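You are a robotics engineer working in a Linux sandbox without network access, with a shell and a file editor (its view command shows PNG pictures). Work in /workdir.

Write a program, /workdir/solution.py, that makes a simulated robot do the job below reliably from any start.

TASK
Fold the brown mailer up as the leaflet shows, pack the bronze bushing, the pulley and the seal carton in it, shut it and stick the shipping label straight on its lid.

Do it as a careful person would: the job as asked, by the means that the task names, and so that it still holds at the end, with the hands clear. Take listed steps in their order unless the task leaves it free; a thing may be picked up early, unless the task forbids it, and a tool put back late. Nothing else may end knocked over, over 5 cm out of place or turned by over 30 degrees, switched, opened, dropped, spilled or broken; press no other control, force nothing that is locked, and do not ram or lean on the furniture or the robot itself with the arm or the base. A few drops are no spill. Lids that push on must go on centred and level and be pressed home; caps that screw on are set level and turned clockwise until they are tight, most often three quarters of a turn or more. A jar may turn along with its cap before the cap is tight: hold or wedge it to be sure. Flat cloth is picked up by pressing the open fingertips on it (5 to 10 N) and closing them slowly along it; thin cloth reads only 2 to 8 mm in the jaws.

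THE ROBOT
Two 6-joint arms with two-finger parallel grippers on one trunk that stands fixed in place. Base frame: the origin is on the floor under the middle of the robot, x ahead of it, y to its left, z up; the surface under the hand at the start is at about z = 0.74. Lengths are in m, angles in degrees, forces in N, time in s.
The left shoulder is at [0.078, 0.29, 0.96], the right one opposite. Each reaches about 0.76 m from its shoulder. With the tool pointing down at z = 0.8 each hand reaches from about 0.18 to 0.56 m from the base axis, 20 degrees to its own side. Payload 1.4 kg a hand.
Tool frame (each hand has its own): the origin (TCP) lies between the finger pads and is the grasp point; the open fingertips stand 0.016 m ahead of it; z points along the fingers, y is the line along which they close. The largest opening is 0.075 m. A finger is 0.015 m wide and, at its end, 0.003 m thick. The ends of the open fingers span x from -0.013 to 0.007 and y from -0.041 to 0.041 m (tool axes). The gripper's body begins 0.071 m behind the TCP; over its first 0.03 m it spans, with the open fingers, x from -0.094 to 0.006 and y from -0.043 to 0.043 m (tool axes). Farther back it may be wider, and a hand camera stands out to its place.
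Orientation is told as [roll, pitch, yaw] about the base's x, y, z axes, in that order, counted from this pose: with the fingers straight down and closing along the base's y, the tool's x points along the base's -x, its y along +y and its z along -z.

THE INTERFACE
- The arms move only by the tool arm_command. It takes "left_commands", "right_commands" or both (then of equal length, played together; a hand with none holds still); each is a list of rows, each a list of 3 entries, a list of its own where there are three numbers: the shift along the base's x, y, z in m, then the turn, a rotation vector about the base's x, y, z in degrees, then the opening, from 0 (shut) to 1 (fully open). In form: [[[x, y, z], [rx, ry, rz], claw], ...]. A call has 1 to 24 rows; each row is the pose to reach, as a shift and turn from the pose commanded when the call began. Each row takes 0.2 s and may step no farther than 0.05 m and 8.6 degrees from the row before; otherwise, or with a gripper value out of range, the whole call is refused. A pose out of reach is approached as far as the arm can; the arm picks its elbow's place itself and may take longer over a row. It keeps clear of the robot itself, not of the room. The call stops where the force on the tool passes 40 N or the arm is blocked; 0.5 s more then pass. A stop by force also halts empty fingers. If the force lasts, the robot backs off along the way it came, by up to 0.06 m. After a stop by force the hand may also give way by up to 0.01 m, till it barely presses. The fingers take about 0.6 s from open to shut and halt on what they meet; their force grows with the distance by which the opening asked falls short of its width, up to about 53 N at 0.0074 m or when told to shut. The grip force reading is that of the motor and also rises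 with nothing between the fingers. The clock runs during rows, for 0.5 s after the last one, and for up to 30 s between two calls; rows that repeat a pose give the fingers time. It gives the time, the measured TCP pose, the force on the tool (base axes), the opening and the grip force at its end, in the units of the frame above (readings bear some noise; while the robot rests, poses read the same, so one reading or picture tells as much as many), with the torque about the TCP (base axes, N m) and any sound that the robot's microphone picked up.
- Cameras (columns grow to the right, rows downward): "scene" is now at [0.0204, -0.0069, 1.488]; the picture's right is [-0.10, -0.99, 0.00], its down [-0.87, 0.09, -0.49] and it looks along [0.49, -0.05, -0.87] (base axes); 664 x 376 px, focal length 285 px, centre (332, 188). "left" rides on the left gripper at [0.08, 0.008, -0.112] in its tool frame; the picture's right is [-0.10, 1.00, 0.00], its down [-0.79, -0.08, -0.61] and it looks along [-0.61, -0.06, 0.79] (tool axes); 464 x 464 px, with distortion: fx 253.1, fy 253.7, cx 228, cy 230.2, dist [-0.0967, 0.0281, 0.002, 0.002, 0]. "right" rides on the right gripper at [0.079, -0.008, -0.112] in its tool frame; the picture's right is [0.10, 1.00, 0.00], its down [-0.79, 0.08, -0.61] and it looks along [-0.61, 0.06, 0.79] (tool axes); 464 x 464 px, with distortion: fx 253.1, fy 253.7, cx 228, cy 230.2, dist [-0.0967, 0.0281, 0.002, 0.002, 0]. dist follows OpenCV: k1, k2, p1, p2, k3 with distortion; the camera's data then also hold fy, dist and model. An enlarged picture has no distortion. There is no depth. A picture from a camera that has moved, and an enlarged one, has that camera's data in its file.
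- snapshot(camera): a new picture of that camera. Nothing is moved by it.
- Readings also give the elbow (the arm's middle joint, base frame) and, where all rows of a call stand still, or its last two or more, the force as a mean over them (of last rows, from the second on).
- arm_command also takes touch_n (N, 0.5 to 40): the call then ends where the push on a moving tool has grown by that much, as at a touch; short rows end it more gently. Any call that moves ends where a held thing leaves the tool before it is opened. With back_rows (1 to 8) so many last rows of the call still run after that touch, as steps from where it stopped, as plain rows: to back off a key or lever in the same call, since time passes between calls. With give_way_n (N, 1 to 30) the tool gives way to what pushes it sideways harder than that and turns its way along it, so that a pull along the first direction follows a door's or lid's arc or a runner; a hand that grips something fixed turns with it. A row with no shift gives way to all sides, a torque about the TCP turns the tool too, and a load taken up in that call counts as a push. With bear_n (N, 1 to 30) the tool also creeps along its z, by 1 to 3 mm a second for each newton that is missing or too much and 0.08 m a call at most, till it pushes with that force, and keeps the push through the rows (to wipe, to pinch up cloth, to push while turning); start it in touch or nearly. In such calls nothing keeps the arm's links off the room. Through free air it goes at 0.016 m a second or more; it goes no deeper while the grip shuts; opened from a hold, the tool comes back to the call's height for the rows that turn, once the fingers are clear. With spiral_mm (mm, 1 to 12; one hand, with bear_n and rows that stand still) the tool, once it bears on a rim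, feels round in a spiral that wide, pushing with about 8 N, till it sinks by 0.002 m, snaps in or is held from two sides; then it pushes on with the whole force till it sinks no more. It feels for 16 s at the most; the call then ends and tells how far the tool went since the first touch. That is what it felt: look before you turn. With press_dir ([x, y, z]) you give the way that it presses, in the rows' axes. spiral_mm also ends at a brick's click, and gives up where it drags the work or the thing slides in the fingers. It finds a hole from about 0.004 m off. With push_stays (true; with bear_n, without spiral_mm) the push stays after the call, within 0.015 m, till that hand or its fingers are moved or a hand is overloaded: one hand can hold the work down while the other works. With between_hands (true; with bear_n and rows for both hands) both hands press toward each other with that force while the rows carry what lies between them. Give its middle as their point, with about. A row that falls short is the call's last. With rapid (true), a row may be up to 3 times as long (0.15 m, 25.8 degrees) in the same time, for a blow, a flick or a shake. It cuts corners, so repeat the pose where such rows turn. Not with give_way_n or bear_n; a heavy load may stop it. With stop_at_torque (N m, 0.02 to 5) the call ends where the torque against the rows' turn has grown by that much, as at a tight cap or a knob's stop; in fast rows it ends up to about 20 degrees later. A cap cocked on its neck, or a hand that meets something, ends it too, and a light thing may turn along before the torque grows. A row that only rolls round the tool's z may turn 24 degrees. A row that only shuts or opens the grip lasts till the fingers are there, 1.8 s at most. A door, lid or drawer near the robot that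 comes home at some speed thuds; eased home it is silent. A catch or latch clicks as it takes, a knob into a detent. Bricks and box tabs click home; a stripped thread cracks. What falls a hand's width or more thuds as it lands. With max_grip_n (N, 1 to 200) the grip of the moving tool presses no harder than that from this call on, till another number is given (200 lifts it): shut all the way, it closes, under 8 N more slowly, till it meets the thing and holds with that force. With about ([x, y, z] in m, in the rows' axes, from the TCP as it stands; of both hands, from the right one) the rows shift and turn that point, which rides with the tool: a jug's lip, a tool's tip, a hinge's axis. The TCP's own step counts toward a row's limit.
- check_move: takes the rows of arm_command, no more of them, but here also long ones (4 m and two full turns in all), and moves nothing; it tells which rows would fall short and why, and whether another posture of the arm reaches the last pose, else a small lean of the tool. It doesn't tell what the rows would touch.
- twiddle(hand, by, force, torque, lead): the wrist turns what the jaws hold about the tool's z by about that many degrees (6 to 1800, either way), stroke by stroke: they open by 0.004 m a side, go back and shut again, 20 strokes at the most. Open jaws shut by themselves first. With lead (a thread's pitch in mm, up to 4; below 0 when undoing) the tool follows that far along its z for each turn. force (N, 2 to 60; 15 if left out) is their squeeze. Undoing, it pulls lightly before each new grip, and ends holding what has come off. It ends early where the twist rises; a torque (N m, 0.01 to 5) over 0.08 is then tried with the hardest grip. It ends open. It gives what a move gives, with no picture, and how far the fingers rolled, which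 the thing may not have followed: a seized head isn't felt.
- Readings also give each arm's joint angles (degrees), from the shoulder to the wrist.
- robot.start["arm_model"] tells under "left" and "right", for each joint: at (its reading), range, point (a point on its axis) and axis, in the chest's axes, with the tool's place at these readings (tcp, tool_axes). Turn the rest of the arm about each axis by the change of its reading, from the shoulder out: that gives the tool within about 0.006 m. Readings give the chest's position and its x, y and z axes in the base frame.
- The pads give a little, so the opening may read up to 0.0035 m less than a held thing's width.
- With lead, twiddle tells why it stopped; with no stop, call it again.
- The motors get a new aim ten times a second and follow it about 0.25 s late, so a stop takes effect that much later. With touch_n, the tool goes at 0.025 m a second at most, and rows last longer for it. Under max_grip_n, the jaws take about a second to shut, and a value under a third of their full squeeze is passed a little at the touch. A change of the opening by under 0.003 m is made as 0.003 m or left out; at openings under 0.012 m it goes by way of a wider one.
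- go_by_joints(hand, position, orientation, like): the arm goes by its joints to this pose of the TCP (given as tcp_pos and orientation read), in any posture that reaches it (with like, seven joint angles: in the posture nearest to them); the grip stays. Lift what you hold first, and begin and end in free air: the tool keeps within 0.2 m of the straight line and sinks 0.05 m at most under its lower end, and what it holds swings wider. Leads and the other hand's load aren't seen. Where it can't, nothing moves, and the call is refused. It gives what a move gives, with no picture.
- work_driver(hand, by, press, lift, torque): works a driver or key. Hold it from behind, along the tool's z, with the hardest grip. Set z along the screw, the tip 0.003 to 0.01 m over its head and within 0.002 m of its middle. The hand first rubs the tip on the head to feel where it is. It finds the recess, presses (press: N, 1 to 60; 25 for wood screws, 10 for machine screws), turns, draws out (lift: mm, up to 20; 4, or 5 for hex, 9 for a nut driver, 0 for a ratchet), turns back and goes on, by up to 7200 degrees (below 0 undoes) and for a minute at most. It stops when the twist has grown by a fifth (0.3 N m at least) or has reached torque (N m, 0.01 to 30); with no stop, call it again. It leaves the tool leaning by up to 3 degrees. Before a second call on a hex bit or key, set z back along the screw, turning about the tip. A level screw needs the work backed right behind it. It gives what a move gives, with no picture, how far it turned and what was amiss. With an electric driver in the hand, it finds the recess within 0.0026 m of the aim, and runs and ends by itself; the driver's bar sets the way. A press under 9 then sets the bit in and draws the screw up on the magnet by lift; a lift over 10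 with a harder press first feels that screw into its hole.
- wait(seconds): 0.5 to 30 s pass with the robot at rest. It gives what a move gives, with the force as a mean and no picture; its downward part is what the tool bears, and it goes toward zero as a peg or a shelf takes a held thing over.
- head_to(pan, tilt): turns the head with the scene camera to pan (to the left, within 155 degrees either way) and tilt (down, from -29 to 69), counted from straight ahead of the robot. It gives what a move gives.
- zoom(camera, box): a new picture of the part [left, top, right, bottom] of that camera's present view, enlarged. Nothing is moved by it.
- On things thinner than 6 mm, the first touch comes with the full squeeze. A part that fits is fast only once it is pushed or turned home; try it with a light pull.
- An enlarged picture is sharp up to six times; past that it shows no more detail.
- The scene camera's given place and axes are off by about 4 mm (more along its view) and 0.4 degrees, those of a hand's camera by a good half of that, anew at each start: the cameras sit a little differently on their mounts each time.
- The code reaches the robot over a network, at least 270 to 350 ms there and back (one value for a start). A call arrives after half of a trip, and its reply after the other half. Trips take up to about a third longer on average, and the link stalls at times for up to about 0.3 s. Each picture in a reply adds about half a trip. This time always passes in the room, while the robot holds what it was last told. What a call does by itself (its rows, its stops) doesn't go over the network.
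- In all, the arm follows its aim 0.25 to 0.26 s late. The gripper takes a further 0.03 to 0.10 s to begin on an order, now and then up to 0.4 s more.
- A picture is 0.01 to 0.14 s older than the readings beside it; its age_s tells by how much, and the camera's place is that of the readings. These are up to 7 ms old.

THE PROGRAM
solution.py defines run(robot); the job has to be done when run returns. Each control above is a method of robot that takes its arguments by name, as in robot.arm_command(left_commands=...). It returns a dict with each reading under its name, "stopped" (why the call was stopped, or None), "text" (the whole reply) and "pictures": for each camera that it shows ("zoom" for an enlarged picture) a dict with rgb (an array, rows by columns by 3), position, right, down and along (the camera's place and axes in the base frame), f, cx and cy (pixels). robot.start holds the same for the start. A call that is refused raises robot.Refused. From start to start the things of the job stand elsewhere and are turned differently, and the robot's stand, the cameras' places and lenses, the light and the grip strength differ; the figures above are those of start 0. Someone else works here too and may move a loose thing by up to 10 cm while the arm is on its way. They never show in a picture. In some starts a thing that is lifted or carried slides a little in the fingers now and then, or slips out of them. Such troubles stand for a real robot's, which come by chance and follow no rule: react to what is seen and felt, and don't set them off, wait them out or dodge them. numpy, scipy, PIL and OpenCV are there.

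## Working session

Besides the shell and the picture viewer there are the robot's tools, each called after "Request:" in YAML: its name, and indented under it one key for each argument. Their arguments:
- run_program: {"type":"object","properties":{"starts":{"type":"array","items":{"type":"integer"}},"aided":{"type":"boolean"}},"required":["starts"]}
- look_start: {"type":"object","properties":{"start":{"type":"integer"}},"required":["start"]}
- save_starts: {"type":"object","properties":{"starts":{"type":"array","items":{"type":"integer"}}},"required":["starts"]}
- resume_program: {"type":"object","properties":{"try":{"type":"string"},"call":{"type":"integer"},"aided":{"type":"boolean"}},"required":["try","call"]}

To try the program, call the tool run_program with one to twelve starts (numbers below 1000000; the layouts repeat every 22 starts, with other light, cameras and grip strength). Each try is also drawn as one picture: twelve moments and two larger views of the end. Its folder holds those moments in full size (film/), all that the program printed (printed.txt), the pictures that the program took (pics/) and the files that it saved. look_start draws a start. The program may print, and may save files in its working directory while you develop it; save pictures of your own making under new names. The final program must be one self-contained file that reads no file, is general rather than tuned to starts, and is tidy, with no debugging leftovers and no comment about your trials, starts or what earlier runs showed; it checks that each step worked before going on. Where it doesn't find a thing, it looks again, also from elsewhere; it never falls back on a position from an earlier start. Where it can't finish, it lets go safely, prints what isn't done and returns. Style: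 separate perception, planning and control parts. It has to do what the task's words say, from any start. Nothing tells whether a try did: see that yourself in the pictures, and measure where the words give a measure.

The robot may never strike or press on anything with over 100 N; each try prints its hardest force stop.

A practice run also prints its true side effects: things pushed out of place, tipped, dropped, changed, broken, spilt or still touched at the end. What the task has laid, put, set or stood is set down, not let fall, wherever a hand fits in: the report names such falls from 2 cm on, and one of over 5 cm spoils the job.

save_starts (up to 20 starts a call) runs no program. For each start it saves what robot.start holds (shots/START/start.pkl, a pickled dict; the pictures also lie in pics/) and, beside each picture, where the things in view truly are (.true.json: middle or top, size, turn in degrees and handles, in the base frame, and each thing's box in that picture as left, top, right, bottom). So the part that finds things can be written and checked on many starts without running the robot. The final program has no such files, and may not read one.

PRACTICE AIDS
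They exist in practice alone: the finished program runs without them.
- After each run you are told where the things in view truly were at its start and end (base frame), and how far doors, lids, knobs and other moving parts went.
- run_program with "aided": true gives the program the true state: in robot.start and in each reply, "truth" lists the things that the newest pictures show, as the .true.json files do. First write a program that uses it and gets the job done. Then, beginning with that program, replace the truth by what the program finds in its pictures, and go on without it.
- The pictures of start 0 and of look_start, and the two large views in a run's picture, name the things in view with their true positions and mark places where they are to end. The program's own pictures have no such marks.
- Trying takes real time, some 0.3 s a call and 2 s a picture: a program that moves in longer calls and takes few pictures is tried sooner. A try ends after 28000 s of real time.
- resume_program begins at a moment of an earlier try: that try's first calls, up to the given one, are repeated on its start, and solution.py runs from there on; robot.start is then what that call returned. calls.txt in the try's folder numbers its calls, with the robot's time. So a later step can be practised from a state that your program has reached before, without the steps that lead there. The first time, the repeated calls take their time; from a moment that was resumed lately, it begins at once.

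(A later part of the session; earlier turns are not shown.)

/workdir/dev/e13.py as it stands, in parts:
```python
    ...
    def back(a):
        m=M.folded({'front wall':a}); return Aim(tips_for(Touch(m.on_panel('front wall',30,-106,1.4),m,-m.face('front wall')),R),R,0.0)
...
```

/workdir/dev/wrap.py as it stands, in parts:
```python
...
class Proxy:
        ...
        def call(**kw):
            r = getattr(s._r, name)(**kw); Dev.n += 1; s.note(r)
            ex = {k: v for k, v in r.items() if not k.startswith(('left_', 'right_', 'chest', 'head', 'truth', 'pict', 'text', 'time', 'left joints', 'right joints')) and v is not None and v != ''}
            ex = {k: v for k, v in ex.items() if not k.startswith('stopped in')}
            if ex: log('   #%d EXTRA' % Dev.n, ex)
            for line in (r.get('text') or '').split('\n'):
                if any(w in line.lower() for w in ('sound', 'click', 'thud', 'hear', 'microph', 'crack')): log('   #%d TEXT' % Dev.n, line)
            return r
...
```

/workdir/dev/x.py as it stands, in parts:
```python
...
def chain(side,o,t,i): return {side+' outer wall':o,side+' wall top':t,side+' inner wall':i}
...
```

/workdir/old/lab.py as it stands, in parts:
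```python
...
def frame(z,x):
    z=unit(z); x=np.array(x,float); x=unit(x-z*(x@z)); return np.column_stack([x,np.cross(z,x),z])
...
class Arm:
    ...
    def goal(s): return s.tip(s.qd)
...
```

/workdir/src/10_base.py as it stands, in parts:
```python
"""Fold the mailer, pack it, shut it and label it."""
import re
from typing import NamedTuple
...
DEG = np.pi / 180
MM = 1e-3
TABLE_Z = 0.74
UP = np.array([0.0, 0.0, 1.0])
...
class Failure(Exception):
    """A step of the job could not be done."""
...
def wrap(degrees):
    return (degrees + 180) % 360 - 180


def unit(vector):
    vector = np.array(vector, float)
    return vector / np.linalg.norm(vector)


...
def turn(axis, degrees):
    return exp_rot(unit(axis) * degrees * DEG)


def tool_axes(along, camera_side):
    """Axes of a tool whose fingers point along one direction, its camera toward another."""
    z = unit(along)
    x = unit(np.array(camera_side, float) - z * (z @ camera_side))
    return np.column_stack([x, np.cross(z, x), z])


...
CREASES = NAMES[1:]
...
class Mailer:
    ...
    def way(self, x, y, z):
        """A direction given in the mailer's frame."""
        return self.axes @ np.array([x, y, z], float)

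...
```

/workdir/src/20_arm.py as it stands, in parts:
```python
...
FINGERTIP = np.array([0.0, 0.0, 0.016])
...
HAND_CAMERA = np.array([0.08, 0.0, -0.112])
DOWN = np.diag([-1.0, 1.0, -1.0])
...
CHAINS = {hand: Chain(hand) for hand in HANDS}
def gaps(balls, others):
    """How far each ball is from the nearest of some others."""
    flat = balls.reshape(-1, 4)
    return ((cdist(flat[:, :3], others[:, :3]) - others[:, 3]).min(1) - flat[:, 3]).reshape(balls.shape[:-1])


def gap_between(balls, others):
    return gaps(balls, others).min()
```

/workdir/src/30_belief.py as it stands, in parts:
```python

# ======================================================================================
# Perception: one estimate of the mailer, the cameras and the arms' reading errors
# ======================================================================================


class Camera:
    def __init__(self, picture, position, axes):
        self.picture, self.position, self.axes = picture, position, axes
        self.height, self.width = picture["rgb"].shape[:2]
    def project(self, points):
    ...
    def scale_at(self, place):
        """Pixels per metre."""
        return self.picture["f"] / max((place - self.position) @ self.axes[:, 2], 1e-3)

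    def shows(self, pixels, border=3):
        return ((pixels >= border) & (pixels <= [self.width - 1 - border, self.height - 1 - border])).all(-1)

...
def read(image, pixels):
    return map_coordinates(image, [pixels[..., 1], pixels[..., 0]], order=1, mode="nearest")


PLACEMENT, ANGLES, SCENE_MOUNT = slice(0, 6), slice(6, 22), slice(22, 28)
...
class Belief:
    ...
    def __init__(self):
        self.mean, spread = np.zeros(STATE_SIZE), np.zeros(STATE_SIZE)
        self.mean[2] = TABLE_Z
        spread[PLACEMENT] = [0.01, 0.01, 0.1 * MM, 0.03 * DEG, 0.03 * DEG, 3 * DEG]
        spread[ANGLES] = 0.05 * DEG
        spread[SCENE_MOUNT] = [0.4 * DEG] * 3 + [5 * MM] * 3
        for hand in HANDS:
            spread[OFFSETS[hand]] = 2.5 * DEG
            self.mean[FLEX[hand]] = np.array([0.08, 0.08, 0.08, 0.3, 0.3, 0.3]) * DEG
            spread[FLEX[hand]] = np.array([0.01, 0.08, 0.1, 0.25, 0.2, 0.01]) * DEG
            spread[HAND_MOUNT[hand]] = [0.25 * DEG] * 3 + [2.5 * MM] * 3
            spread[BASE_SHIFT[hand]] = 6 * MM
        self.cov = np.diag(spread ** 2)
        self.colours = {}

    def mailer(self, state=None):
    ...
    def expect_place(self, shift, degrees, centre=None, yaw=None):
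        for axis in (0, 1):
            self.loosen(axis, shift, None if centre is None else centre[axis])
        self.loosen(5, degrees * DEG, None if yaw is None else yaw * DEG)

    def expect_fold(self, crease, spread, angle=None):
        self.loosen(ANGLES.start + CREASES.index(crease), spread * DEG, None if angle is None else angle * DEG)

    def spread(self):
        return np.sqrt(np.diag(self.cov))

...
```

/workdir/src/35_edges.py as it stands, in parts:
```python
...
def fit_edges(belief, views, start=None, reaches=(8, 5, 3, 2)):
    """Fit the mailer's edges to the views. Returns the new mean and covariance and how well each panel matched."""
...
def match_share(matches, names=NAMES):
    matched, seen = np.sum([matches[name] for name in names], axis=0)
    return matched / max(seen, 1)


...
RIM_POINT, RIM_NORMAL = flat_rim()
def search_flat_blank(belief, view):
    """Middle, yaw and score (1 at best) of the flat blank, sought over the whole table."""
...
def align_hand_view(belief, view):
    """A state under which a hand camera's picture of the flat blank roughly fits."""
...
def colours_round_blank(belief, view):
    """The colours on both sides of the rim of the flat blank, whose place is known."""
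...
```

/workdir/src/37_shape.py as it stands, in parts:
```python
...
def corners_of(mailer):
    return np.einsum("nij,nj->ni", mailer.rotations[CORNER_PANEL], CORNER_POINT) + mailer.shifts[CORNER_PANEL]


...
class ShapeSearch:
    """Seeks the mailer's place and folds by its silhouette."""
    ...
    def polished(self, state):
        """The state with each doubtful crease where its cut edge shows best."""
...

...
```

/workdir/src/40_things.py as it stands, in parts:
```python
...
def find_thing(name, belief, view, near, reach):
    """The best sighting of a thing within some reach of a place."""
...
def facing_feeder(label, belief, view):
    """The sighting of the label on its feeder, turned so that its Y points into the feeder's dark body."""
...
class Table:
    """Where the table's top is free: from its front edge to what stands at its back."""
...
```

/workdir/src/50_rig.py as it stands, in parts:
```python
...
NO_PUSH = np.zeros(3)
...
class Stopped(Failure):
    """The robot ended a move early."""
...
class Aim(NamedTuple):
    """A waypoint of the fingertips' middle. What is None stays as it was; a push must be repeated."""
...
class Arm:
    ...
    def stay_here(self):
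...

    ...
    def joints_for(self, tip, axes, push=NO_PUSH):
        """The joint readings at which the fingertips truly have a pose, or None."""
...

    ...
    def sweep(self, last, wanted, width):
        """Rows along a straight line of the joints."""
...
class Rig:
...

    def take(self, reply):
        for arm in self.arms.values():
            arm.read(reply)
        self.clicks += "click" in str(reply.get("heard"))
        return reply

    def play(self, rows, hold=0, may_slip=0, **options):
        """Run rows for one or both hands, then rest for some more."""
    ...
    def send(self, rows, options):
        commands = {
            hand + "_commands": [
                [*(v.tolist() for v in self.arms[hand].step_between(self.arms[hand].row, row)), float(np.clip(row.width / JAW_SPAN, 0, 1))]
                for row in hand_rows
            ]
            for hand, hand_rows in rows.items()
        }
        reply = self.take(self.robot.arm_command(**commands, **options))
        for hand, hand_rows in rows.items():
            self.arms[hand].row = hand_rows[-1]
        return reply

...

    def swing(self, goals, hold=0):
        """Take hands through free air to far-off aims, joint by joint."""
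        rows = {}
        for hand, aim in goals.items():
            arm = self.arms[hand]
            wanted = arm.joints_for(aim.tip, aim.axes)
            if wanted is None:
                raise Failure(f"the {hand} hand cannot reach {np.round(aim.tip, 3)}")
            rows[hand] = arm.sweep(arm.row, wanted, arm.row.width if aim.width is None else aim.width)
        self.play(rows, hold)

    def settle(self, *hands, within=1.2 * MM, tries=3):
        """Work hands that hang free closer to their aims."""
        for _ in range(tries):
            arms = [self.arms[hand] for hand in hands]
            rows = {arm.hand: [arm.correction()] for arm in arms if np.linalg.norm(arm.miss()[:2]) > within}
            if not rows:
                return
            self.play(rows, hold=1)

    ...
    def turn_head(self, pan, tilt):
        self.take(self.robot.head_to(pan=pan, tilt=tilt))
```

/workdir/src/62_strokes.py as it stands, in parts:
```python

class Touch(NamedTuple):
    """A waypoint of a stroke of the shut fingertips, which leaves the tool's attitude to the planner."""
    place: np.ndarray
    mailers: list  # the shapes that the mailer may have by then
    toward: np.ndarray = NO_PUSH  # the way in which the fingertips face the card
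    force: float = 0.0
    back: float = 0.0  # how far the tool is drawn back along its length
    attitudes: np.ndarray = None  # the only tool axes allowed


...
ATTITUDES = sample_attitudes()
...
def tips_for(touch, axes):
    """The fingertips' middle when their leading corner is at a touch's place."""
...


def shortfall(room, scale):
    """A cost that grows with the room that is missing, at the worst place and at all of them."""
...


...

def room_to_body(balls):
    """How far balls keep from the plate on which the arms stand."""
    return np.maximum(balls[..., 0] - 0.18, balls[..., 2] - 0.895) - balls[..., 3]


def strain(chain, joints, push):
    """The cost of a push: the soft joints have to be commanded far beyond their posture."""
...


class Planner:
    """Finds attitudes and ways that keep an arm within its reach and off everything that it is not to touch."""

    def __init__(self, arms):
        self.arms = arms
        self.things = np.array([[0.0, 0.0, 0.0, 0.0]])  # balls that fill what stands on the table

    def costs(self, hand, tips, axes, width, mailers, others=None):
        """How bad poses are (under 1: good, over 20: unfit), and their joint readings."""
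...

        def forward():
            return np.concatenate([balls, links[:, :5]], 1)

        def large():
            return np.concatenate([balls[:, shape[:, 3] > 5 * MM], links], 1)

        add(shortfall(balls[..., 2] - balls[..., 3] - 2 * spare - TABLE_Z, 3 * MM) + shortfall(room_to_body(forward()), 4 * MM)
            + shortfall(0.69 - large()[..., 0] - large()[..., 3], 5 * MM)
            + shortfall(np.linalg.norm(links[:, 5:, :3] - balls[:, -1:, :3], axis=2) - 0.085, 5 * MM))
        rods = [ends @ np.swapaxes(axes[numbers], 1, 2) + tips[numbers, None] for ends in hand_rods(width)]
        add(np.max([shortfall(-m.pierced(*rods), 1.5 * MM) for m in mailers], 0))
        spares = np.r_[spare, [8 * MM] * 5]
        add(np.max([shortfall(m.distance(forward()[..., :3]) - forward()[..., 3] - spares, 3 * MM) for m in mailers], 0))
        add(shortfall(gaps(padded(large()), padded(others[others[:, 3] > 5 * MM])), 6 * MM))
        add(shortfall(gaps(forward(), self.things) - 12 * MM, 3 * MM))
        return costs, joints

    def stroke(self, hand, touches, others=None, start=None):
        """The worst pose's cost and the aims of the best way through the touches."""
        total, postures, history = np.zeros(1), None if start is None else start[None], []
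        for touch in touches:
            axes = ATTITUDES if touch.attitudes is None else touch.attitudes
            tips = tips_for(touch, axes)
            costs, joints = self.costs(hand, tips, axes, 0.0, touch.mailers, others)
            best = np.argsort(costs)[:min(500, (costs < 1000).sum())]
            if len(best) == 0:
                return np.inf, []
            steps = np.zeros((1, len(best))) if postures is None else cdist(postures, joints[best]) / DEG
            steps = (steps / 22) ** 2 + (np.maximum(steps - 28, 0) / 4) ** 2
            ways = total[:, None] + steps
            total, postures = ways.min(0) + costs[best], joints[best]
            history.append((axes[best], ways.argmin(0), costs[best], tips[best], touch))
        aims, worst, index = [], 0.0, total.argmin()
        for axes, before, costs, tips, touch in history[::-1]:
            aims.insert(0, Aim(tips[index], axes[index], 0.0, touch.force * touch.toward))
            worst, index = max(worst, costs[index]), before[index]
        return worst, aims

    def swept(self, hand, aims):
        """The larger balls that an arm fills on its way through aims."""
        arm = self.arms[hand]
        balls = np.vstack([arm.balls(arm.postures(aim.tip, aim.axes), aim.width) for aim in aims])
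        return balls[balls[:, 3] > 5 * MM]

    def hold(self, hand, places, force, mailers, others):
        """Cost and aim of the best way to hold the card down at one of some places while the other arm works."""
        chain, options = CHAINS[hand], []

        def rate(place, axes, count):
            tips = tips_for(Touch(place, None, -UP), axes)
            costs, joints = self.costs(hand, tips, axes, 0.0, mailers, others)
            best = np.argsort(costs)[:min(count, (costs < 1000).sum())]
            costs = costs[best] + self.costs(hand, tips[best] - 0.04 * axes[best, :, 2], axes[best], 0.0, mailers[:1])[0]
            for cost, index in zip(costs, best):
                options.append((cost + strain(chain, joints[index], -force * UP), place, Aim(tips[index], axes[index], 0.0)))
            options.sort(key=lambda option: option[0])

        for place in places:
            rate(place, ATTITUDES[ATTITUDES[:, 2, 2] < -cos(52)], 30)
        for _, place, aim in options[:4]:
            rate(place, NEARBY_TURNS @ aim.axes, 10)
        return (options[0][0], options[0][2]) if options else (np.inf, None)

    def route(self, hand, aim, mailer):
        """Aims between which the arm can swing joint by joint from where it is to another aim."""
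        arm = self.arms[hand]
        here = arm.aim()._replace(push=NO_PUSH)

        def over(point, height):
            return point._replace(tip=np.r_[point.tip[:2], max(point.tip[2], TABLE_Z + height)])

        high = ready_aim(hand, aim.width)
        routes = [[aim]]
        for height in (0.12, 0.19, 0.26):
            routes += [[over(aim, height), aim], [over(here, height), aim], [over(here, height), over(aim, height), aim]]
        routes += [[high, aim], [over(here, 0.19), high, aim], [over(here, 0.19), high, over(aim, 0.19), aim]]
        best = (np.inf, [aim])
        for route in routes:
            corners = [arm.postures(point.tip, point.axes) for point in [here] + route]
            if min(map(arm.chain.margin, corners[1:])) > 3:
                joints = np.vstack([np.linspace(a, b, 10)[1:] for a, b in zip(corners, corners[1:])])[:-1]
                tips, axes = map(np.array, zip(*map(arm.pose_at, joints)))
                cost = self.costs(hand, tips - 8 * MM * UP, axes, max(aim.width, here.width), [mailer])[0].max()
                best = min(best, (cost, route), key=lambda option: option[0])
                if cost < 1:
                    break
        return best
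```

```bash
cd /workdir && mkdir -p old/src_087 && cp src/* old/src_087/ && python3 - <<'E'
import re
def sub(path,a,b):
    s=open(path).read(); assert s.count(a)==1,(path,a,s.count(a)); open(path,'w').write(s.replace(a,b))
# belief
sub('src/30_belief.py','''        self.colours = {}
''','''        self.colours = {}  # by camera
        self.springy = set()  # creases that have been bent and that nothing holds
        self.seen = self.mean[:ANGLES.stop].copy()  # the mailer at the last look
        self.table = None
        self.things = {}  # sightings of what stands on the table or in the mailer, by name
''')
sub('src/30_belief.py','''    def spread(self):''','''    def expect(self, folds):
        """Creases are about to be worked; the next look has to tell whether they rest at these angles."""
        self.springy |= set(folds)
        for crease, angle in folds.items():
            self.expect_fold(crease, 10, angle)

    def hold_fast(self, folds):
        """Creases are locked at these angles."""
        self.springy -= set(folds)
        for crease, angle in folds.items():
            self.expect_fold(crease, 0.05, angle)
            self.seen[ANGLES.start + CREASES.index(crease)] = angle * DEG

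    def trust(self, state, shift, degrees, folds):
        """Take the mailer to be near a state: within a shift, a turn, and at most so many degrees at springy creases."""
        self.expect_place(shift, degrees, state[:2], state[5] / DEG)
        for crease, angle, spread in zip(CREASES, state[ANGLES] / DEG, self.spread()[ANGLES] / DEG):
            self.expect_fold(crease, folds if spread > 4.5 else 2 if crease in self.springy else 0.05, angle)

    def spread(self):''')
# rig
s=open('src/50_rig.py').read()
a=s.index('    def swing(self, goals'); b=s.index('    def settle(')
s=s[:a]+'''    def swing(self, routes, hold=0):
        """Take hands through free air by way of far-off aims, joint by joint."""
        rows = {}
        for hand, aims in routes.items():
            arm = self.arms[hand]
            rows[hand] = [arm.row]
            for aim in aims:
                wanted, last = arm.joints_for(aim.tip, aim.axes), rows[hand][-1]
                if wanted is None:
                    raise Failure(f"the {hand} hand cannot reach {np.round(aim.tip, 3)}")
                rows[hand] += [last] + arm.sweep(last, wanted, last.width if aim.width is None else aim.width)
        self.play({hand: hand_rows[2:] for hand, hand_rows in rows.items()}, hold)

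'''+s[b:]
s=s.replace('''        reply = self.take(self.robot.arm_command(**commands, **options))
''','''        reply = self.call("arm_command", **commands, **options)
''').replace('''    def take(self, reply):
        for arm''','''    def call(self, control, **arguments):
        try:
            reply = getattr(self.robot, control)(**arguments)
        except self.robot.Refused as refusal:
            raise Stopped(str(refusal))
        for arm''').replace('''        self.take(self.robot.head_to(pan=pan, tilt=tilt))
''','''        self.call("head_to", pan=pan, tilt=tilt)

    def wait(self, seconds):
        self.call("wait", seconds=seconds)

    def resync(self, hand):
        """After a stop, make the robot's command to a free arm agree with the arm's readings again."""
        reply, arm = self.call("wait", seconds=0.5), self.arms[hand]
        arm.stay_here()
        self.call("go_by_joints", hand=hand, position=list(reply[hand + "_tcp_pos"]),
                  orientation=list(reply[hand + "_orientation"]), like=list(reply[hand + "_joint angles"]))
''')
open('src/50_rig.py','w').write(s)
E
cat > src/55_eyes.py <<'E'


# ======================================================================================
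# Perception in action: taking the pictures that the estimate needs
# ======================================================================================

HEAD_TILT = 56.0


class Eyes:
    def __init__(self, rig, belief):
        self.rig, self.belief = rig, belief
        self.overview = None

    def survey(self, pan=0.0, tilt=HEAD_TILT):
        self.rig.turn_head(pan, tilt)
        self.overview = self.rig.view("scene")
        return self.overview

    def view_of(self, points, margin):
        """An enlarged picture of the scene that holds some points and a margin round them."""
        camera = self.belief.camera(self.overview)[0]
        pixels, border = camera.project(points), margin * camera.scale_at(points.mean(0))
        size = np.array([camera.width, camera.height])
        return self.rig.view("scene", np.r_[np.clip(pixels.min(0) - border, 0, size - 20), np.clip(pixels.max(0) + border, 20, size)])

    def fit_flat(self, view, start=None, reaches=(8, 5, 3, 2)):
        """Take a view of the flat blank into the estimate if its edges fit."""
        mean, cov, matches = fit_edges(self.belief, [view], start, reaches)
        if match_share(matches) < 0.6:
            return False
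        self.belief.mean, self.belief.cov, self.belief.seen = mean, cov, mean[:ANGLES.stop].copy()
        return True

    def find_flat_blank(self):
        for pan, tilt in ((0, HEAD_TILT), (0, HEAD_TILT + 6), (12, HEAD_TILT), (-12, HEAD_TILT)):
            centre = search_flat_blank(self.belief, self.survey(pan, tilt))[1]
            view = self.view_of(np.array([[*centre, TABLE_Z]]), 0.27)
            self.belief.expect_place(0.02, 5, *search_flat_blank(self.belief, view)[1:])
            if self.fit_flat(view):
                self.belief.colours["scene"] = colours_round_blank(self.belief, view)
                self.belief.table = Table(self.belief, self.overview)
                return
        raise Failure("the flat mailer was not found")

    def calibrate_with(self, hand):
        """Learn an arm's errors from its camera's view of the flat blank. Returns the colours seen, or None."""
        view = self.rig.view(hand)
        if self.fit_flat(view, align_hand_view(self.belief, view), (5, 3, 2)):
            return colours_round_blank(self.belief, view)
        return None

    def look(self, polish=True):
        """Bring the estimate of the mailer up to date."""
        belief = self.belief
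        for margin in (0.03, 0.13, 0.05):
            belief.expect_place(0.01, 3)
            view = self.view_of(np.vstack([corners_of(belief.mailer(state)) for state in (belief.mean, belief.seen)]), margin)
            search = ShapeSearch(belief, view)
            state = self.fitted(view, search.best(belief.seen), 4)
            if polish:
                state = self.fitted(view, search.polished(state), 1.5)
            misfit = search.misfit(state)
            if misfit < 400 and search.camera.shows(search.camera.project(corners_of(belief.mailer(state))), 0).all():
                break
            belief.mean[:ANGLES.stop] = state
            belief.expect({crease: None for crease in belief.springy})
        belief.trust(state, 0.01, 3, 2)
        belief.seen = state
        if misfit > 4000:
            raise Failure("the mailer does not look as it should")

    def fitted(self, view, state, folds):
        """A state of the mailer, refined by its edges."""
        near = copy.deepcopy(self.belief)
        near.trust(state, 0.003, 1, folds)
        return fit_edges(near, [view], None, (5, 3, 2))[0][:ANGLES.stop]

    def spot(self, name, near, reach=0.05):
        """A close look at a thing that should be near a place."""
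        view = self.view_of(near[None], reach + 0.06)
        sighting = find_thing(name, self.belief, view, near, reach)
        return facing_feeder(sighting, self.belief, view) if name == LABEL else sighting

    def find(self, name):
        """Seek a thing where it was, then all over the table, then also with the head turned."""
        belief = self.belief
        height, side = (FEEDER_TOP, -1) if name == LABEL else (TABLE_Z, 1)

        def guesses():
            if name in belief.things:
                yield belief.things[name].place
            for pan in (0, 25 * side):
                if pan:
                    self.survey(pan)
                for y in (0.35 * side, 0.0, -0.35 * side):
                    zone = np.array([(belief.table.front + belief.table.back) / 2, y, height])
                    yield find_thing(name, belief, self.view_of(zone[None], 0.26), zone, 0.34).place

        pose = self.overview
        sighting = next((found for found in (self.spot(name, near) for near in guesses()) if found.quality > 0.6), None)
        if self.overview is not pose:
            self.survey()
        if sighting is None:
            raise Failure(f"the {name} was not found")
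        belief.things[name] = sighting
        return sighting

    def sight_from(self, hand, name, near, reach):
        """A thing as a hand's camera sees it, or None."""
        sighting = find_thing(name, self.belief, self.rig.view(hand), near, reach)
        return sighting if sighting.quality > 0.5 else None
E
sed -i 's/^import re$/import copy\nimport re/' src/10_base.py
cat > src/60_plans.py <<'E'


# ======================================================================================
# Planning: where the work is done
# ======================================================================================


def rest_aim(hand):
    """Out of the scene camera's way."""
    side = CHAINS[hand].side
    return Aim(np.array([0.26, 0.50 * side, 0.96]), turn(UP, 20 * side) @ DOWN, 0.0)


def ready_aim(hand, width=0.0):
    return Aim(np.array([0.30, 0.32 * CHAINS[hand].side, 0.95]), DOWN, width)


def leaning(toward, lean, camera_side):
    """Axes of a tool whose wrist leans from the vertical toward a level direction."""
    level = unit([toward[0], toward[1], 0])
    return turn(np.cross(UP, level), lean) @ tool_axes(-UP, unit([camera_side[0], camera_side[1], 0]))


def room_to_body(balls):
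    """How far balls keep from the plate on which the arms stand."""
    return np.maximum(balls[..., 0] - 0.18, balls[..., 2] - 0.895) - balls[..., 3]


def free_sweep(arm, start, end, other_balls, table):
    """Whether an arm keeps off the robot and off whatever may stand on the table between two postures."""
    for joints in np.linspace(start, end, 8):
        balls = arm.chain.balls(joints, 0.0)
        floor = TABLE_Z + np.where(balls[:, 1] < -0.04, 0.11, 0.05)
        if ((balls[:, 2] - balls[:, 3] < floor).any() or balls[:, 0].max() > table.back - 0.06
                or gap_between(balls, other_balls) < 0.05 or room_to_body(balls[:-12]).min() < 0.015):
            return False
    return True


def calibration_aims(arm, other_arm, mailer, table, count):
    """Poses from which a hand's camera sees the flat blank, with the joints set as differently as may be."""
    random, options = np.random.default_rng(0), []
    other_balls = other_arm.chain.balls(other_arm.joints, other_arm.width)
    for _ in range(600):
        axes = leaning(random.normal(size=2), random.uniform(0, 55), random.normal(size=2))
        gaze = axes @ [-0.61, 0, 0.79]
        tip = mailer.at(0, 25, 0) - random.uniform(0.22, 0.36) * gaze + axes @ (FINGERTIP - HAND_CAMERA)
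        joints = arm.joints_for(tip, axes) if gaze[2] < -0.6 and tip[2] > TABLE_Z + 0.06 else None
        if joints is not None and arm.chain.margin(joints) > 8 and free_sweep(arm, arm.joints, joints, other_balls, table):
            options.append((joints, Aim(tip, axes)))
    visited, aims = [arm.joints], []
    while options and len(aims) < count:
        novelty = [min(np.linalg.norm((joints - seen) * [1, 1, 1, 1, 1.5, 0.5]) for seen in visited) for joints, _ in options]
        joints, aim = options.pop(int(np.argmax(novelty)))
        if free_sweep(arm, visited[-1], joints, other_balls, table):
            visited.append(joints)
            aims.append(aim)
    return aims


class Stand(NamedTuple):
    """Where the mailer stands: the middle of its bottom, and its yaw."""
    x: float
    y: float
    yaw: float

    def at(self, points):
        """The places of points given in the mailer's frame."""
        return np.array(points) @ turn(UP, self.yaw).T + [self.x, self.y, TABLE_Z]

    def holds(self, mailer, shift, degrees):
        return np.hypot(*(mailer.origin[:2] - self[:2])) < shift and abs(wrap(mailer.yaw - self.yaw)) < degrees

    @staticmethod
    def of(mailer):
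        return Stand(*mailer.origin[:2], mailer.yaw)


def room_for_blank(stand, belief):
    """How far the flat blank would keep from the label feeder and from what stands at the back."""
    rim, label = stand.at(RIM_POINT[::3]), belief.things[LABEL]
    beside = np.abs((rim - label.at(FEEDER_MIDDLE)) @ turn(UP, label.yaw))[:, :2] - 0.06
    return min(np.where(beside.max(1) > 0, np.linalg.norm(np.maximum(beside, 0), axis=1), beside.max(1)).min(),
               belief.table.back - rim[:, 0].max() + 0.01)


def stand_for_walls(belief):
    """Turned so that one hand gets under the lid from the side while the other holds the bottom."""
    x = min(max(0.39, belief.table.front + 0.075), belief.table.back - 0.285)
    stands = [Stand(x, y, -60) for y in np.arange(0.05, 0.16, 0.01)]
    return max(stands, key=lambda stand: min(room_for_blank(stand, belief), 0.03))


def stand_for_sides(belief):
    """Square to the robot, with room for the right hand between the mailer and the feeder."""
    return Stand(max(0.385, belief.table.front + 0.04), 0.135, -90)


def stand_for_lid(belief):
    """Within the reach of both hands from above."""
    return Stand(max(0.385, belief.table.front + 0.055), 0.03, -90)


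TURNING_POINT = np.array([0.0, 0.035, 0.0])  # the middle of the flat blank's outline


def stands_along(corners, step=15.0):
    """Stands on the way through corners (x, y of the turning point, yaw), at most a step of yaw or 2 mm a degree apart."""
    poses = [corners[0]]
    for a, b in zip(corners, corners[1:]):
        count = int(np.ceil(max(abs(b[2] - a[2]), np.hypot(*(b - a)[:2]) / (2 * MM)) / step - 1e-6))
        poses += list(np.linspace(a, b, count + 1)[1:])
    return [Stand(*(pose[:2] - turn(UP, pose[2])[:2] @ TURNING_POINT), pose[2]) for pose in poses]


def drag_route(belief, goal):
    """The corners of a way along which the flat blank can be dragged and turned to a stand."""
    mailer = belief.mailer()
    start, end = Stand.of(mailer).at(TURNING_POINT)[:2], goal.at(TURNING_POINT)[:2]
    need = min(room_for_blank(Stand.of(mailer), belief), room_for_blank(goal, belief), 0.025) - 0.003
    swing, routes = wrap(goal.yaw - mailer.yaw), []
    for yaw in (mailer.yaw + swing, mailer.yaw + swing - 360 * np.sign(swing)):
        first, last = np.r_[start, mailer.yaw], np.r_[end, yaw]
        routes.append([first, last])
        for pivot in [(end[0] + x, y) for x in (-0.04, -0.02, 0.0, 0.04) for y in np.arange(0.0, 0.24, 0.03)]:
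            before, after = np.r_[pivot, mailer.yaw], np.r_[pivot, yaw]
            routes += [[first, before, last], [first, after, last], [first, before, after, last]]

    def cost(route):
        stands = stands_along(route)
        room = min(room_for_blank(stand, belief) for stand in stands)
        return len(stands) + 2 * len(route) + 2000 * max(need - room, 0)

    return min(routes, key=cost)


def work_zone(belief, route):
    """Places on the table that the mailer or the fingers will pass over."""
    blank = np.vstack([RIM_POINT[::3], 0.6 * RIM_POINT[::6]])
    walls, sides = stand_for_walls(belief), stand_for_sides(belief)
    return np.vstack([stand.at(blank) for stand in stands_along(route)] + [
        sides.at(blank[blank[:, 1] < 0.12]),
        walls.at([(-0.13, y, 0) for y in (0.1, 0.16, 0.22, 0.27)]),
        sides.at([(-0.27, y, 0) for y in (-0.04, 0.0, 0.04)]),
    ])


def room_from(zone, place):
    return np.linalg.norm((zone - place)[:, :2], axis=1).min()


def parking_places(belief, zone, name):
    """Bare places outside the work zone where a part can wait, the best first."""
    others = np.array([sighting.place for key, sighting in belief.things.items() if key != name])

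    def cost(place):
        reach = np.hypot(*(place - CHAINS["left"].base)[:2])
        return (max(0.065 - room_from(zone, place), 0) * 30 + max(0.08 - room_from(others, place), 0) * 40
                + max(abs(reach - 0.41) - 0.07, 0) * 6 - min(room_from(zone, place), 0.12))

    table = belief.table
    places = [np.array([x, y, TABLE_Z]) for x in np.arange(table.front + 0.05, table.back - 0.07, 0.015) for y in np.arange(0.25, 0.6, 0.015)]
    return sorted(filter(table.is_bare, places), key=cost)


def drag_paths(aims, shift, swing, force):
    """Aims with which two fingertips pressed on the card turn it about their middle and shift it."""
    middle = np.mean([aim.tip for aim in aims.values()], axis=0)
    shares = np.linspace(0, 1, max(3, int(abs(swing) / 10) + 2))
    paths = {}
    for hand, aim in aims.items():
        tips = np.array([middle + share * shift + turn(UP, share * swing) @ (aim.tip - middle) for share in shares])
        drags = np.gradient(tips, axis=0)
        drags = 0.55 * force * drags / np.maximum(np.linalg.norm(drags, axis=1), 2 * MM)[:, None]
        paths[hand] = [
            Aim(tip, turn(UP, share * swing) @ aim.axes, 0.0, drag - force * UP)
            for share, tip, drag in zip(shares, tips, drags)
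        ]
    return paths


def drag_grips(pivot, shift, swing):
    """Where and how the two fingertips are set on the flat blank for a drag."""
    across = turn(UP, -swing / 2) @ [0, 0.1, 0]
    aims = {"left": Aim(pivot + across, DOWN), "right": Aim(pivot - across, DOWN)}
    for hand, path in drag_paths(aims, shift, swing, 0.0).items():
        to_base = CHAINS[hand].base - np.array([aim.tip for aim in path])
        lean = np.interp(np.linalg.norm(to_base, axis=1).max(), [0.40, 0.62], [12, 42])
        aims[hand] = Aim(aims[hand].tip, turn(UP, -swing / 2) @ leaning(to_base.mean(0), lean, to_base.mean(0)), 0.0)
    return aims
E
python3 - <<'E'
def sub(path,a,b):
    s=open(path).read(); assert s.count(a)==1,(path,a,s.count(a)); open(path,'w').write(s.replace(a,b))
p='/workdir/src/62_strokes.py'
sub(p,'''

class Touch(NamedTuple):''','''

# ======================================================================================
# Planning: attitudes and ways of the hands
# ======================================================================================


class Touch(NamedTuple):''')
sub(p,'''def room_to_body(balls):
    """How far balls keep from the plate on which the arms stand."""
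    return np.maximum(balls[..., 0] - 0.18, balls[..., 2] - 0.895) - balls[..., 3]


''','')
sub(p,'''    def __init__(self, arms):
        self.arms = arms
        self.things = np.array([[0.0, 0.0, 0.0, 0.0]])  # balls that fill what stands on the table
''','''    def __init__(self, arms, belief):
        self.arms, self.belief = arms, belief
        self.target = None  # the thing that a hand is to come close to

    def obstacles(self):
        """Balls that fill what stands on the table."""
        balls = [np.zeros(4)]
        for name, sighting in self.belief.things.items():
            if name == LABEL:
                rows = (0.025, 0.05, 0.085) if name == self.target else (-0.02, 0.01, 0.05, 0.085)
                balls += [np.r_[sighting.at((x, y, -0.023)), 0.022 if name == self.target else 0.03] for x in (-0.04, 0, 0.04) for y in rows]
            elif name != self.target:
                balls.append(np.r_[sighting.place, 0.008 if sighting.place[2] > TABLE_Z + MM else 0.025])
        return np.array(balls)

    def idle(self, hand):
        """The balls of an arm at rest."""
        return self.swept(hand, [rest_aim(hand)])
''')
sub(p,'shortfall(0.69 - large()[..., 0] - large()[..., 3], 5 * MM)','shortfall(self.belief.table.back - 0.01 - large()[..., 0] - large()[..., 3], 5 * MM)')
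sub(p,'gaps(forward(), self.things)','gaps(forward(), self.obstacles())')
s=open(p).read()
a=s.index('    def stroke('); b=s.index('    def swept(')
s=s[:a]+'''    def choose(self, hand, sequences, shapes, others=None, penalties=0.0):
        """The cost and the number of the best of some sequences of aims, at whose stages the mailer has given shapes."""
        worst = np.zeros(len(sequences))
        for aims, mailers in zip(zip(*sequences), shapes):
            tips, axes, widths, _ = map(np.array, zip(*aims))
            costs, joints = self.costs(hand, tips, axes, widths.max(), mailers, others)
            costs += [strain(CHAINS[hand], q, aim.push) if aim.push.any() and cost < 100 else 0 for aim, q, cost in zip(aims, joints, costs)]
            worst = np.maximum(worst, costs)
        return (worst + penalties).min(), int((worst + penalties).argmin())

    def stroke(self, hand, phases, others=None):
        """The aims of the best way through the touches, phase by phase."""
        total, postures, history = np.zeros(1), None, []
        for touch in sum(phases, []):
            axes = ATTITUDES if touch.attitudes is None else touch.attitudes
            tips = tips_for(touch, axes)
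            costs, joints = self.costs(hand, tips, axes, 0.0, touch.mailers, others)
            best = np.argsort(costs)[:min(500, (costs < 1000).sum())]
            if len(best) == 0:
                raise Failure(f"the {hand} hand finds no way to {np.round(touch.place, 3)}")
            steps = np.zeros((1, len(best))) if postures is None else cdist(postures, joints[best]) / DEG
            steps = (steps / 22) ** 2 + (np.maximum(steps - 28, 0) / 4) ** 2
            ways = total[:, None] + steps
            total, postures = ways.min(0) + costs[best], joints[best]
            history.append((axes[best], ways.argmin(0), costs[best], tips[best], touch))
        aims, worst, index = [], 0.0, total.argmin()
        for axes, before, costs, tips, touch in history[::-1]:
            aims.append(Aim(tips[index], axes[index], 0.0, touch.force * touch.toward))
            worst, index = max(worst, costs[index]), before[index]
        require_room(hand, worst)
        return [[aims.pop() for _ in phase] for phase in phases]

'''+s[b:]
s=s.replace('''        """Cost and aim of the best way to hold''','''        """The best way to hold''').replace('''        return (options[0][0], options[0][2]) if options else (np.inf, None)
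''','''        require_room(hand, options[0][0] if options else np.inf)
        return options[0][2]
''').replace('''class Planner:''','''def require_room(hand, cost):
    if cost > 150:
        raise Failure(f"the {hand} hand has no room for its work")


class Planner:''')
a=s.index('    def route(')
s=s[:a]+'''    def route(self, hand, aim):
        """Aims between which the arm can swing joint by joint from where it is to another aim."""
        arm, mailers = self.arms[hand], [self.belief.mailer(), self.belief.mailer(self.belief.seen)]
        here, width = arm.aim()._replace(push=NO_PUSH), max(aim.width, arm.width)

        def over(point, height):
            return point._replace(tip=np.r_[point.tip[:2], max(point.tip[2], TABLE_Z + height)])

        high = ready_aim(hand, aim.width)
        routes = [[aim]]
        for height in (0.06, 0.12, 0.19, 0.26):
            routes += [[over(aim, height), aim], [over(here, height), aim], [over(here, height), over(aim, height), aim]]
        routes += [[high, aim], [over(here, 0.19), high, aim], [over(here, 0.19), high, over(aim, 0.19), aim]]
        best = (np.inf, [aim])
        for route in routes:
            corners = [arm.postures(point.tip, point.axes) for point in [here] + route]
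            if min(map(arm.chain.margin, corners[1:])) > 3:
                joints = np.vstack([np.linspace(a, b, 3 + int(np.abs(b - a).max() / (5 * DEG)))[1:] for a, b in zip(corners, corners[1:])])
                tips, axes = map(np.array, zip(*map(arm.pose_at, joints[:-1])))
                apart = np.minimum(np.linalg.norm(tips - here.tip, axis=1), np.linalg.norm(tips - aim.tip, axis=1))
                margins = np.clip(0.3 * apart, 0.004, 0.02)[:, None] * UP
                costs = np.maximum(*(np.minimum(self.costs(hand, places, axes, width, mailers)[0], 500) for places in (tips, tips - margins)))
                best = min(best, (np.maximum(costs - 1, 0).sum() + 0.1 * len(route), route), key=lambda option: option[0])
                if costs.max() < 1.5:
                    break
        return best[1]
'''
open(p,'w').write(s)
E
```

```text
(no output)
```

```bash
cd /workdir && wc -l src/* && python3 -c "
import glob
exec(''.join(open(f).read() for f in sorted(glob.glob('src/[1-6]*.py'))))
print('ok', [m for m in dir(Planner) if m[0]!='_'], [m for m in dir(Eyes) if m[0]!='_'], [m for m in dir(Rig) if m[0]!='_'])"
```

```text
  244 src/10_base.py
  164 src/20_arm.py
  180 src/30_belief.py
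  199 src/35_edges.py
  126 src/37_shape.py
  114 src/40_things.py
  269 src/50_rig.py
  112 src/55_eyes.py
  190 src/60_plans.py
  207 src/62_strokes.py
   88 src/70_steps.py
 1893 total
ok ['choose', 'costs', 'hold', 'idle', 'obstacles', 'route', 'stroke', 'swept'] ['calibrate_with', 'find', 'find_flat_blank', 'fit_flat', 'fitted', 'look', 'sight_from', 'spot', 'survey', 'view_of'] ['approach', 'call', 'led', 'move', 'move_together', 'play', 'resync', 'send', 'settle', 'shortened', 'swing', 'turn_head', 'view', 'wait']
```

```bash
cd /workdir && grep -n "^def shut\|^def straddle" runs/082_start5/solution.py | tail -2 && diff <(awk '/^def straddle/{s=""} {s=s"\n"$0} /^def exp/{print s; exit}' runs/082_start5/solution.py | cut -c1-260) <(awk '/^def straddle/{s=""} {s=s"\n"$0} END{print s}' dev/x.py | cut -c1-260) | head -20; grep "#" runs/082_start5/log.txt | tail -22 | sed -E "s/'(lbe|lfe|rbe|rfe|lO|rO|lT|rT|lI|rI)': -?[0-9]+,? ?//g" | cut -c1-120
```

```text
1824:def straddle(M, l, t, x, cam, side, nt=0, nl=0, s=54, back=0):
1832:def shut(job, hands=HANDS):
2,45c2,21
< """Fold the mailer, pack it, shut it and label it."""
< import re
< from typing import NamedTuple
< 
< import cv2
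< import numpy as np
< from scipy.ndimage import map_coordinates
< from scipy.optimize import minimize
< from scipy.spatial.distance import cdist
< from scipy.spatial.transform import Rotation
< 
< # ======================================================================================
< # Geometry
< # ======================================================================================
< 
< DEG = np.pi / 180
< MM = 1e-3
< TABLE_Z = 0.74
< UP = np.array([0.0, 0.0, 1.0])
  #519 miss [-1. -4. -2.] [0.333, 0.03, 0.741] -91.0 0 {'bw': 90, 'fw': 90, 'l': -46, 'rW': 160, 'tf': 69}
  #520 miss [ 0. -1. -0.] [0.333, 0.03, 0.741] -91.0 0 {'bw': 89, 'fw': 90, 'l': -54, 'rW': 172, 'tf': 69}
  #522 rest [0.333, 0.03, 0.741] -91.0 0 {'bw': 89, 'fw': 90, 'lW': 93, 'rW': 94, 'tf': 69}
  #528 pic1 scene fit 0.61 [344.7  31.3] -90.7 {'fw': 90, 'bw': 89, 'l': -39, 'tf': 69, 'lW': 93, 'rW': 94}
  #533  [0.333, 0.03, 0.741] -91.0 0 {'bw': 91, 'lW': 93, 'rW': 94, 'tf': 82}
  #534  [0.333, 0.03, 0.741] -91.0 0 {'bw': 91, 'fw': 90, 'lW': 93, 'l': 19, 'rW': 94, 'tf': 85}
  #535  [0.333, 0.03, 0.741] -91.0 0 {'bw': 91, 'fw': 90, 'lW': 93, 'l': 33, 'rW': 94, 'tf': 87}
  #536  [0.333, 0.03, 0.741] -91.0 0 {'bw': 91, 'fw': 90, 'lW': 93, 'l': 42, 'rW': 94, 'tf': 103}
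  #537  [0.338, 0.03, 0.741] -91.0 0 {'bw': 91, 'fw': 90, 'lW': 93, 'l': 42, 'rW': 94, 'tf': 114}
  #538  [0.337, 0.03, 0.741] -91.0 0 {'bw': 91, 'fw': 90, 'lW': 93, 'l': 48, 'rW': 94, 'tf': 120}
  #539  [0.337, 0.03, 0.741] -91.0 0 {'bw': 91, 'fw': 90, 'lW': 93, 'l': 51, 'rW': 94, 'tf': 122}
  #540  [0.337, 0.03, 0.741] -91.0 0 {'bw': 91, 'fw': 90, 'lW': 93, 'l': 56, 'rW': 94, 'tf': 122}
  #541  [0.337, 0.03, 0.741] -91.0 0 {'bw': 91, 'fw': 90, 'lW': 93, 'l': 60, 'rW': 94, 'tf': 122}
  #542  [0.337, 0.03, 0.741] -91.0 0 {'bw': 91, 'fw': 90, 'lW': 93, 'l': 61, 'rW': 94, 'tf': 122}
  #543  [0.337, 0.03, 0.741] -91.0 0 {'bw': 91, 'fw': 90, 'lW': 93, 'l': 68, 'rW': 94, 'tf': 117}
  #544  [0.336, 0.03, 0.741] -91.0 0 {'bw': 91, 'fw': 90, 'lW': 93, 'l': 78, 'rW': 93, 'tf': 105}
  #545  [0.336, 0.03, 0.741] -91.0 0 {'bw': 90, 'fw': 90, 'lW': 92, 'l': 79, 'rW': 93, 'tf': 99}
  #546  [0.336, 0.03, 0.742] -91.0 0 {'bw': 90, 'fw': 90, 'lW': 92, 'l': 80, 'rW': 93, 'tf': 98}
  #547 eased [0.336, 0.03, 0.741] -91.0 0 {'bw': 90, 'fw': 90, 'lW': 92, 'l': 78, 'rW': 93, 'tf': 100}
  #548 pressed [0.336, 0.03, 0.741] -91.0 0 {'bw': 90, 'fw': 90, 'lW': 92, 'l': 78, 'rW': 93, 'tf': 100}
  #551 pic2 scene fit 0.75 [346.4  30.2] -91.1 {'fw': 91, 'bw': 90, 'l': 81, 'tf': 86, 'lW': 93, 'rW': 94}
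  #552  [0.336, 0.03, 0.741] -91.0 0 {'lW': 92, 'l': 78, 'rW': 93, 'tf': 100}
```

```bash
cd /workdir && diff <(sed -n 1824,1843p runs/082_start5/solution.py | cut -c1-300) <(tail -20 dev/x.py | cut -c1-300) && echo same; grep -B1 -A8 "^shut" runs/082_start5/log.txt | cut -c1-130 | head -12; grep " l tip\| r tip" runs/082_start5/log.txt | tail -14 | cut -c1-110
```

```text
same
MARK packed 528
shut ('left', 0, -1, -10) 8.551679375155933
       [ -0. 135. 167.] lean 14 to -135 cam [-1.   0.  -0.2]
       [ -0.  20. 161.] lean 11 to -158 cam [-1.   0.  -0.2]
       [ -0. -11. 107.] lean 11 to 157 cam [-1.  -0.  -0.2]
       [ -0. -16.  88.] lean 17 to -126 cam [-1.   0.  -0.2]
       [ -0. -24.  76.] lean 15 to -131 cam [-1.   0.  -0.2]
[58, 58, 58, 58, 58, 59, 54, 51, 48, 48, 49, 50, 51, 52, 52]
    route left 2 1.1
      l tip [ -1.2 132.7 176.7] lag [-0.9 -0.2  2.3] F [0.4 0.9 0.7] w 58.1
      l tip [ -1.2 132.7 176.7] lag [-0.9 -0.2  2.3] F [0.4 0.9 0.7] w 58.1
      l tip [  1.5  54.1 176.5] lag [-1.5 -5.6 -1.1] F [2.1 3.9 0.3] w 58.1
      l tip [  2.2  24.4 160.7] lag [-2.2 -4.1 -0.1] F [2.5 2.6 1.6] w 58.1
      l tip [  1.6   4.5 141.9] lag [-1.6 -3.9 -2.1] F [1.5 1.  2.3] w 58.3
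      l tip [  0.9  -4.5 113.6] lag [-0.9 -2.6  2.4] F [-2.9 -4.1  1.9] w 58.3
      l tip [  1.1  -3.1 105.7] lag [-1.1 -7.7  0.8] F [2.8 2.1 2.7] w 52.6
      l tip [ 0.6 -6.6 97.8] lag [-0.6 -6.3  0.9] F [2.1 1.4 3.1] w 48.8
      l tip [ 0.9 -7.7 93.3] lag [-0.9 -6.3  0.4] F [2.6 1.9 2.3] w 48.5
      l tip [ 1.1 -9.6 88.2] lag [-1.1 -6.7 -0.3] F [2.3 1.9 2.1] w 48.5
      l tip [  1.3 -10.8  83.9] lag [-1.4 -7.9 -1.9] F [2.  2.1 2.6] w 48.5
      l tip [  1.5 -12.3  82.2] lag [-1.5 -8.7 -4. ] F [ 0.1 -0.6  6.4] w 48.6
      l tip [  0.5 -13.9  79.1] lag [-0.5 -9.9 -3.2] F [-2.7 -1.2  5.6] w 49.8
      l tip [  0.3 -18.7  75.2] lag [-0.4 -8.  -2.9] F [-2.1 -2.   6.5] w 53.6
      l tip [  0.5 -18.2  77.9] lag [-0.5 -9.5 -9.7] F [-1.6 -4.8 13.2] w 54.3
```

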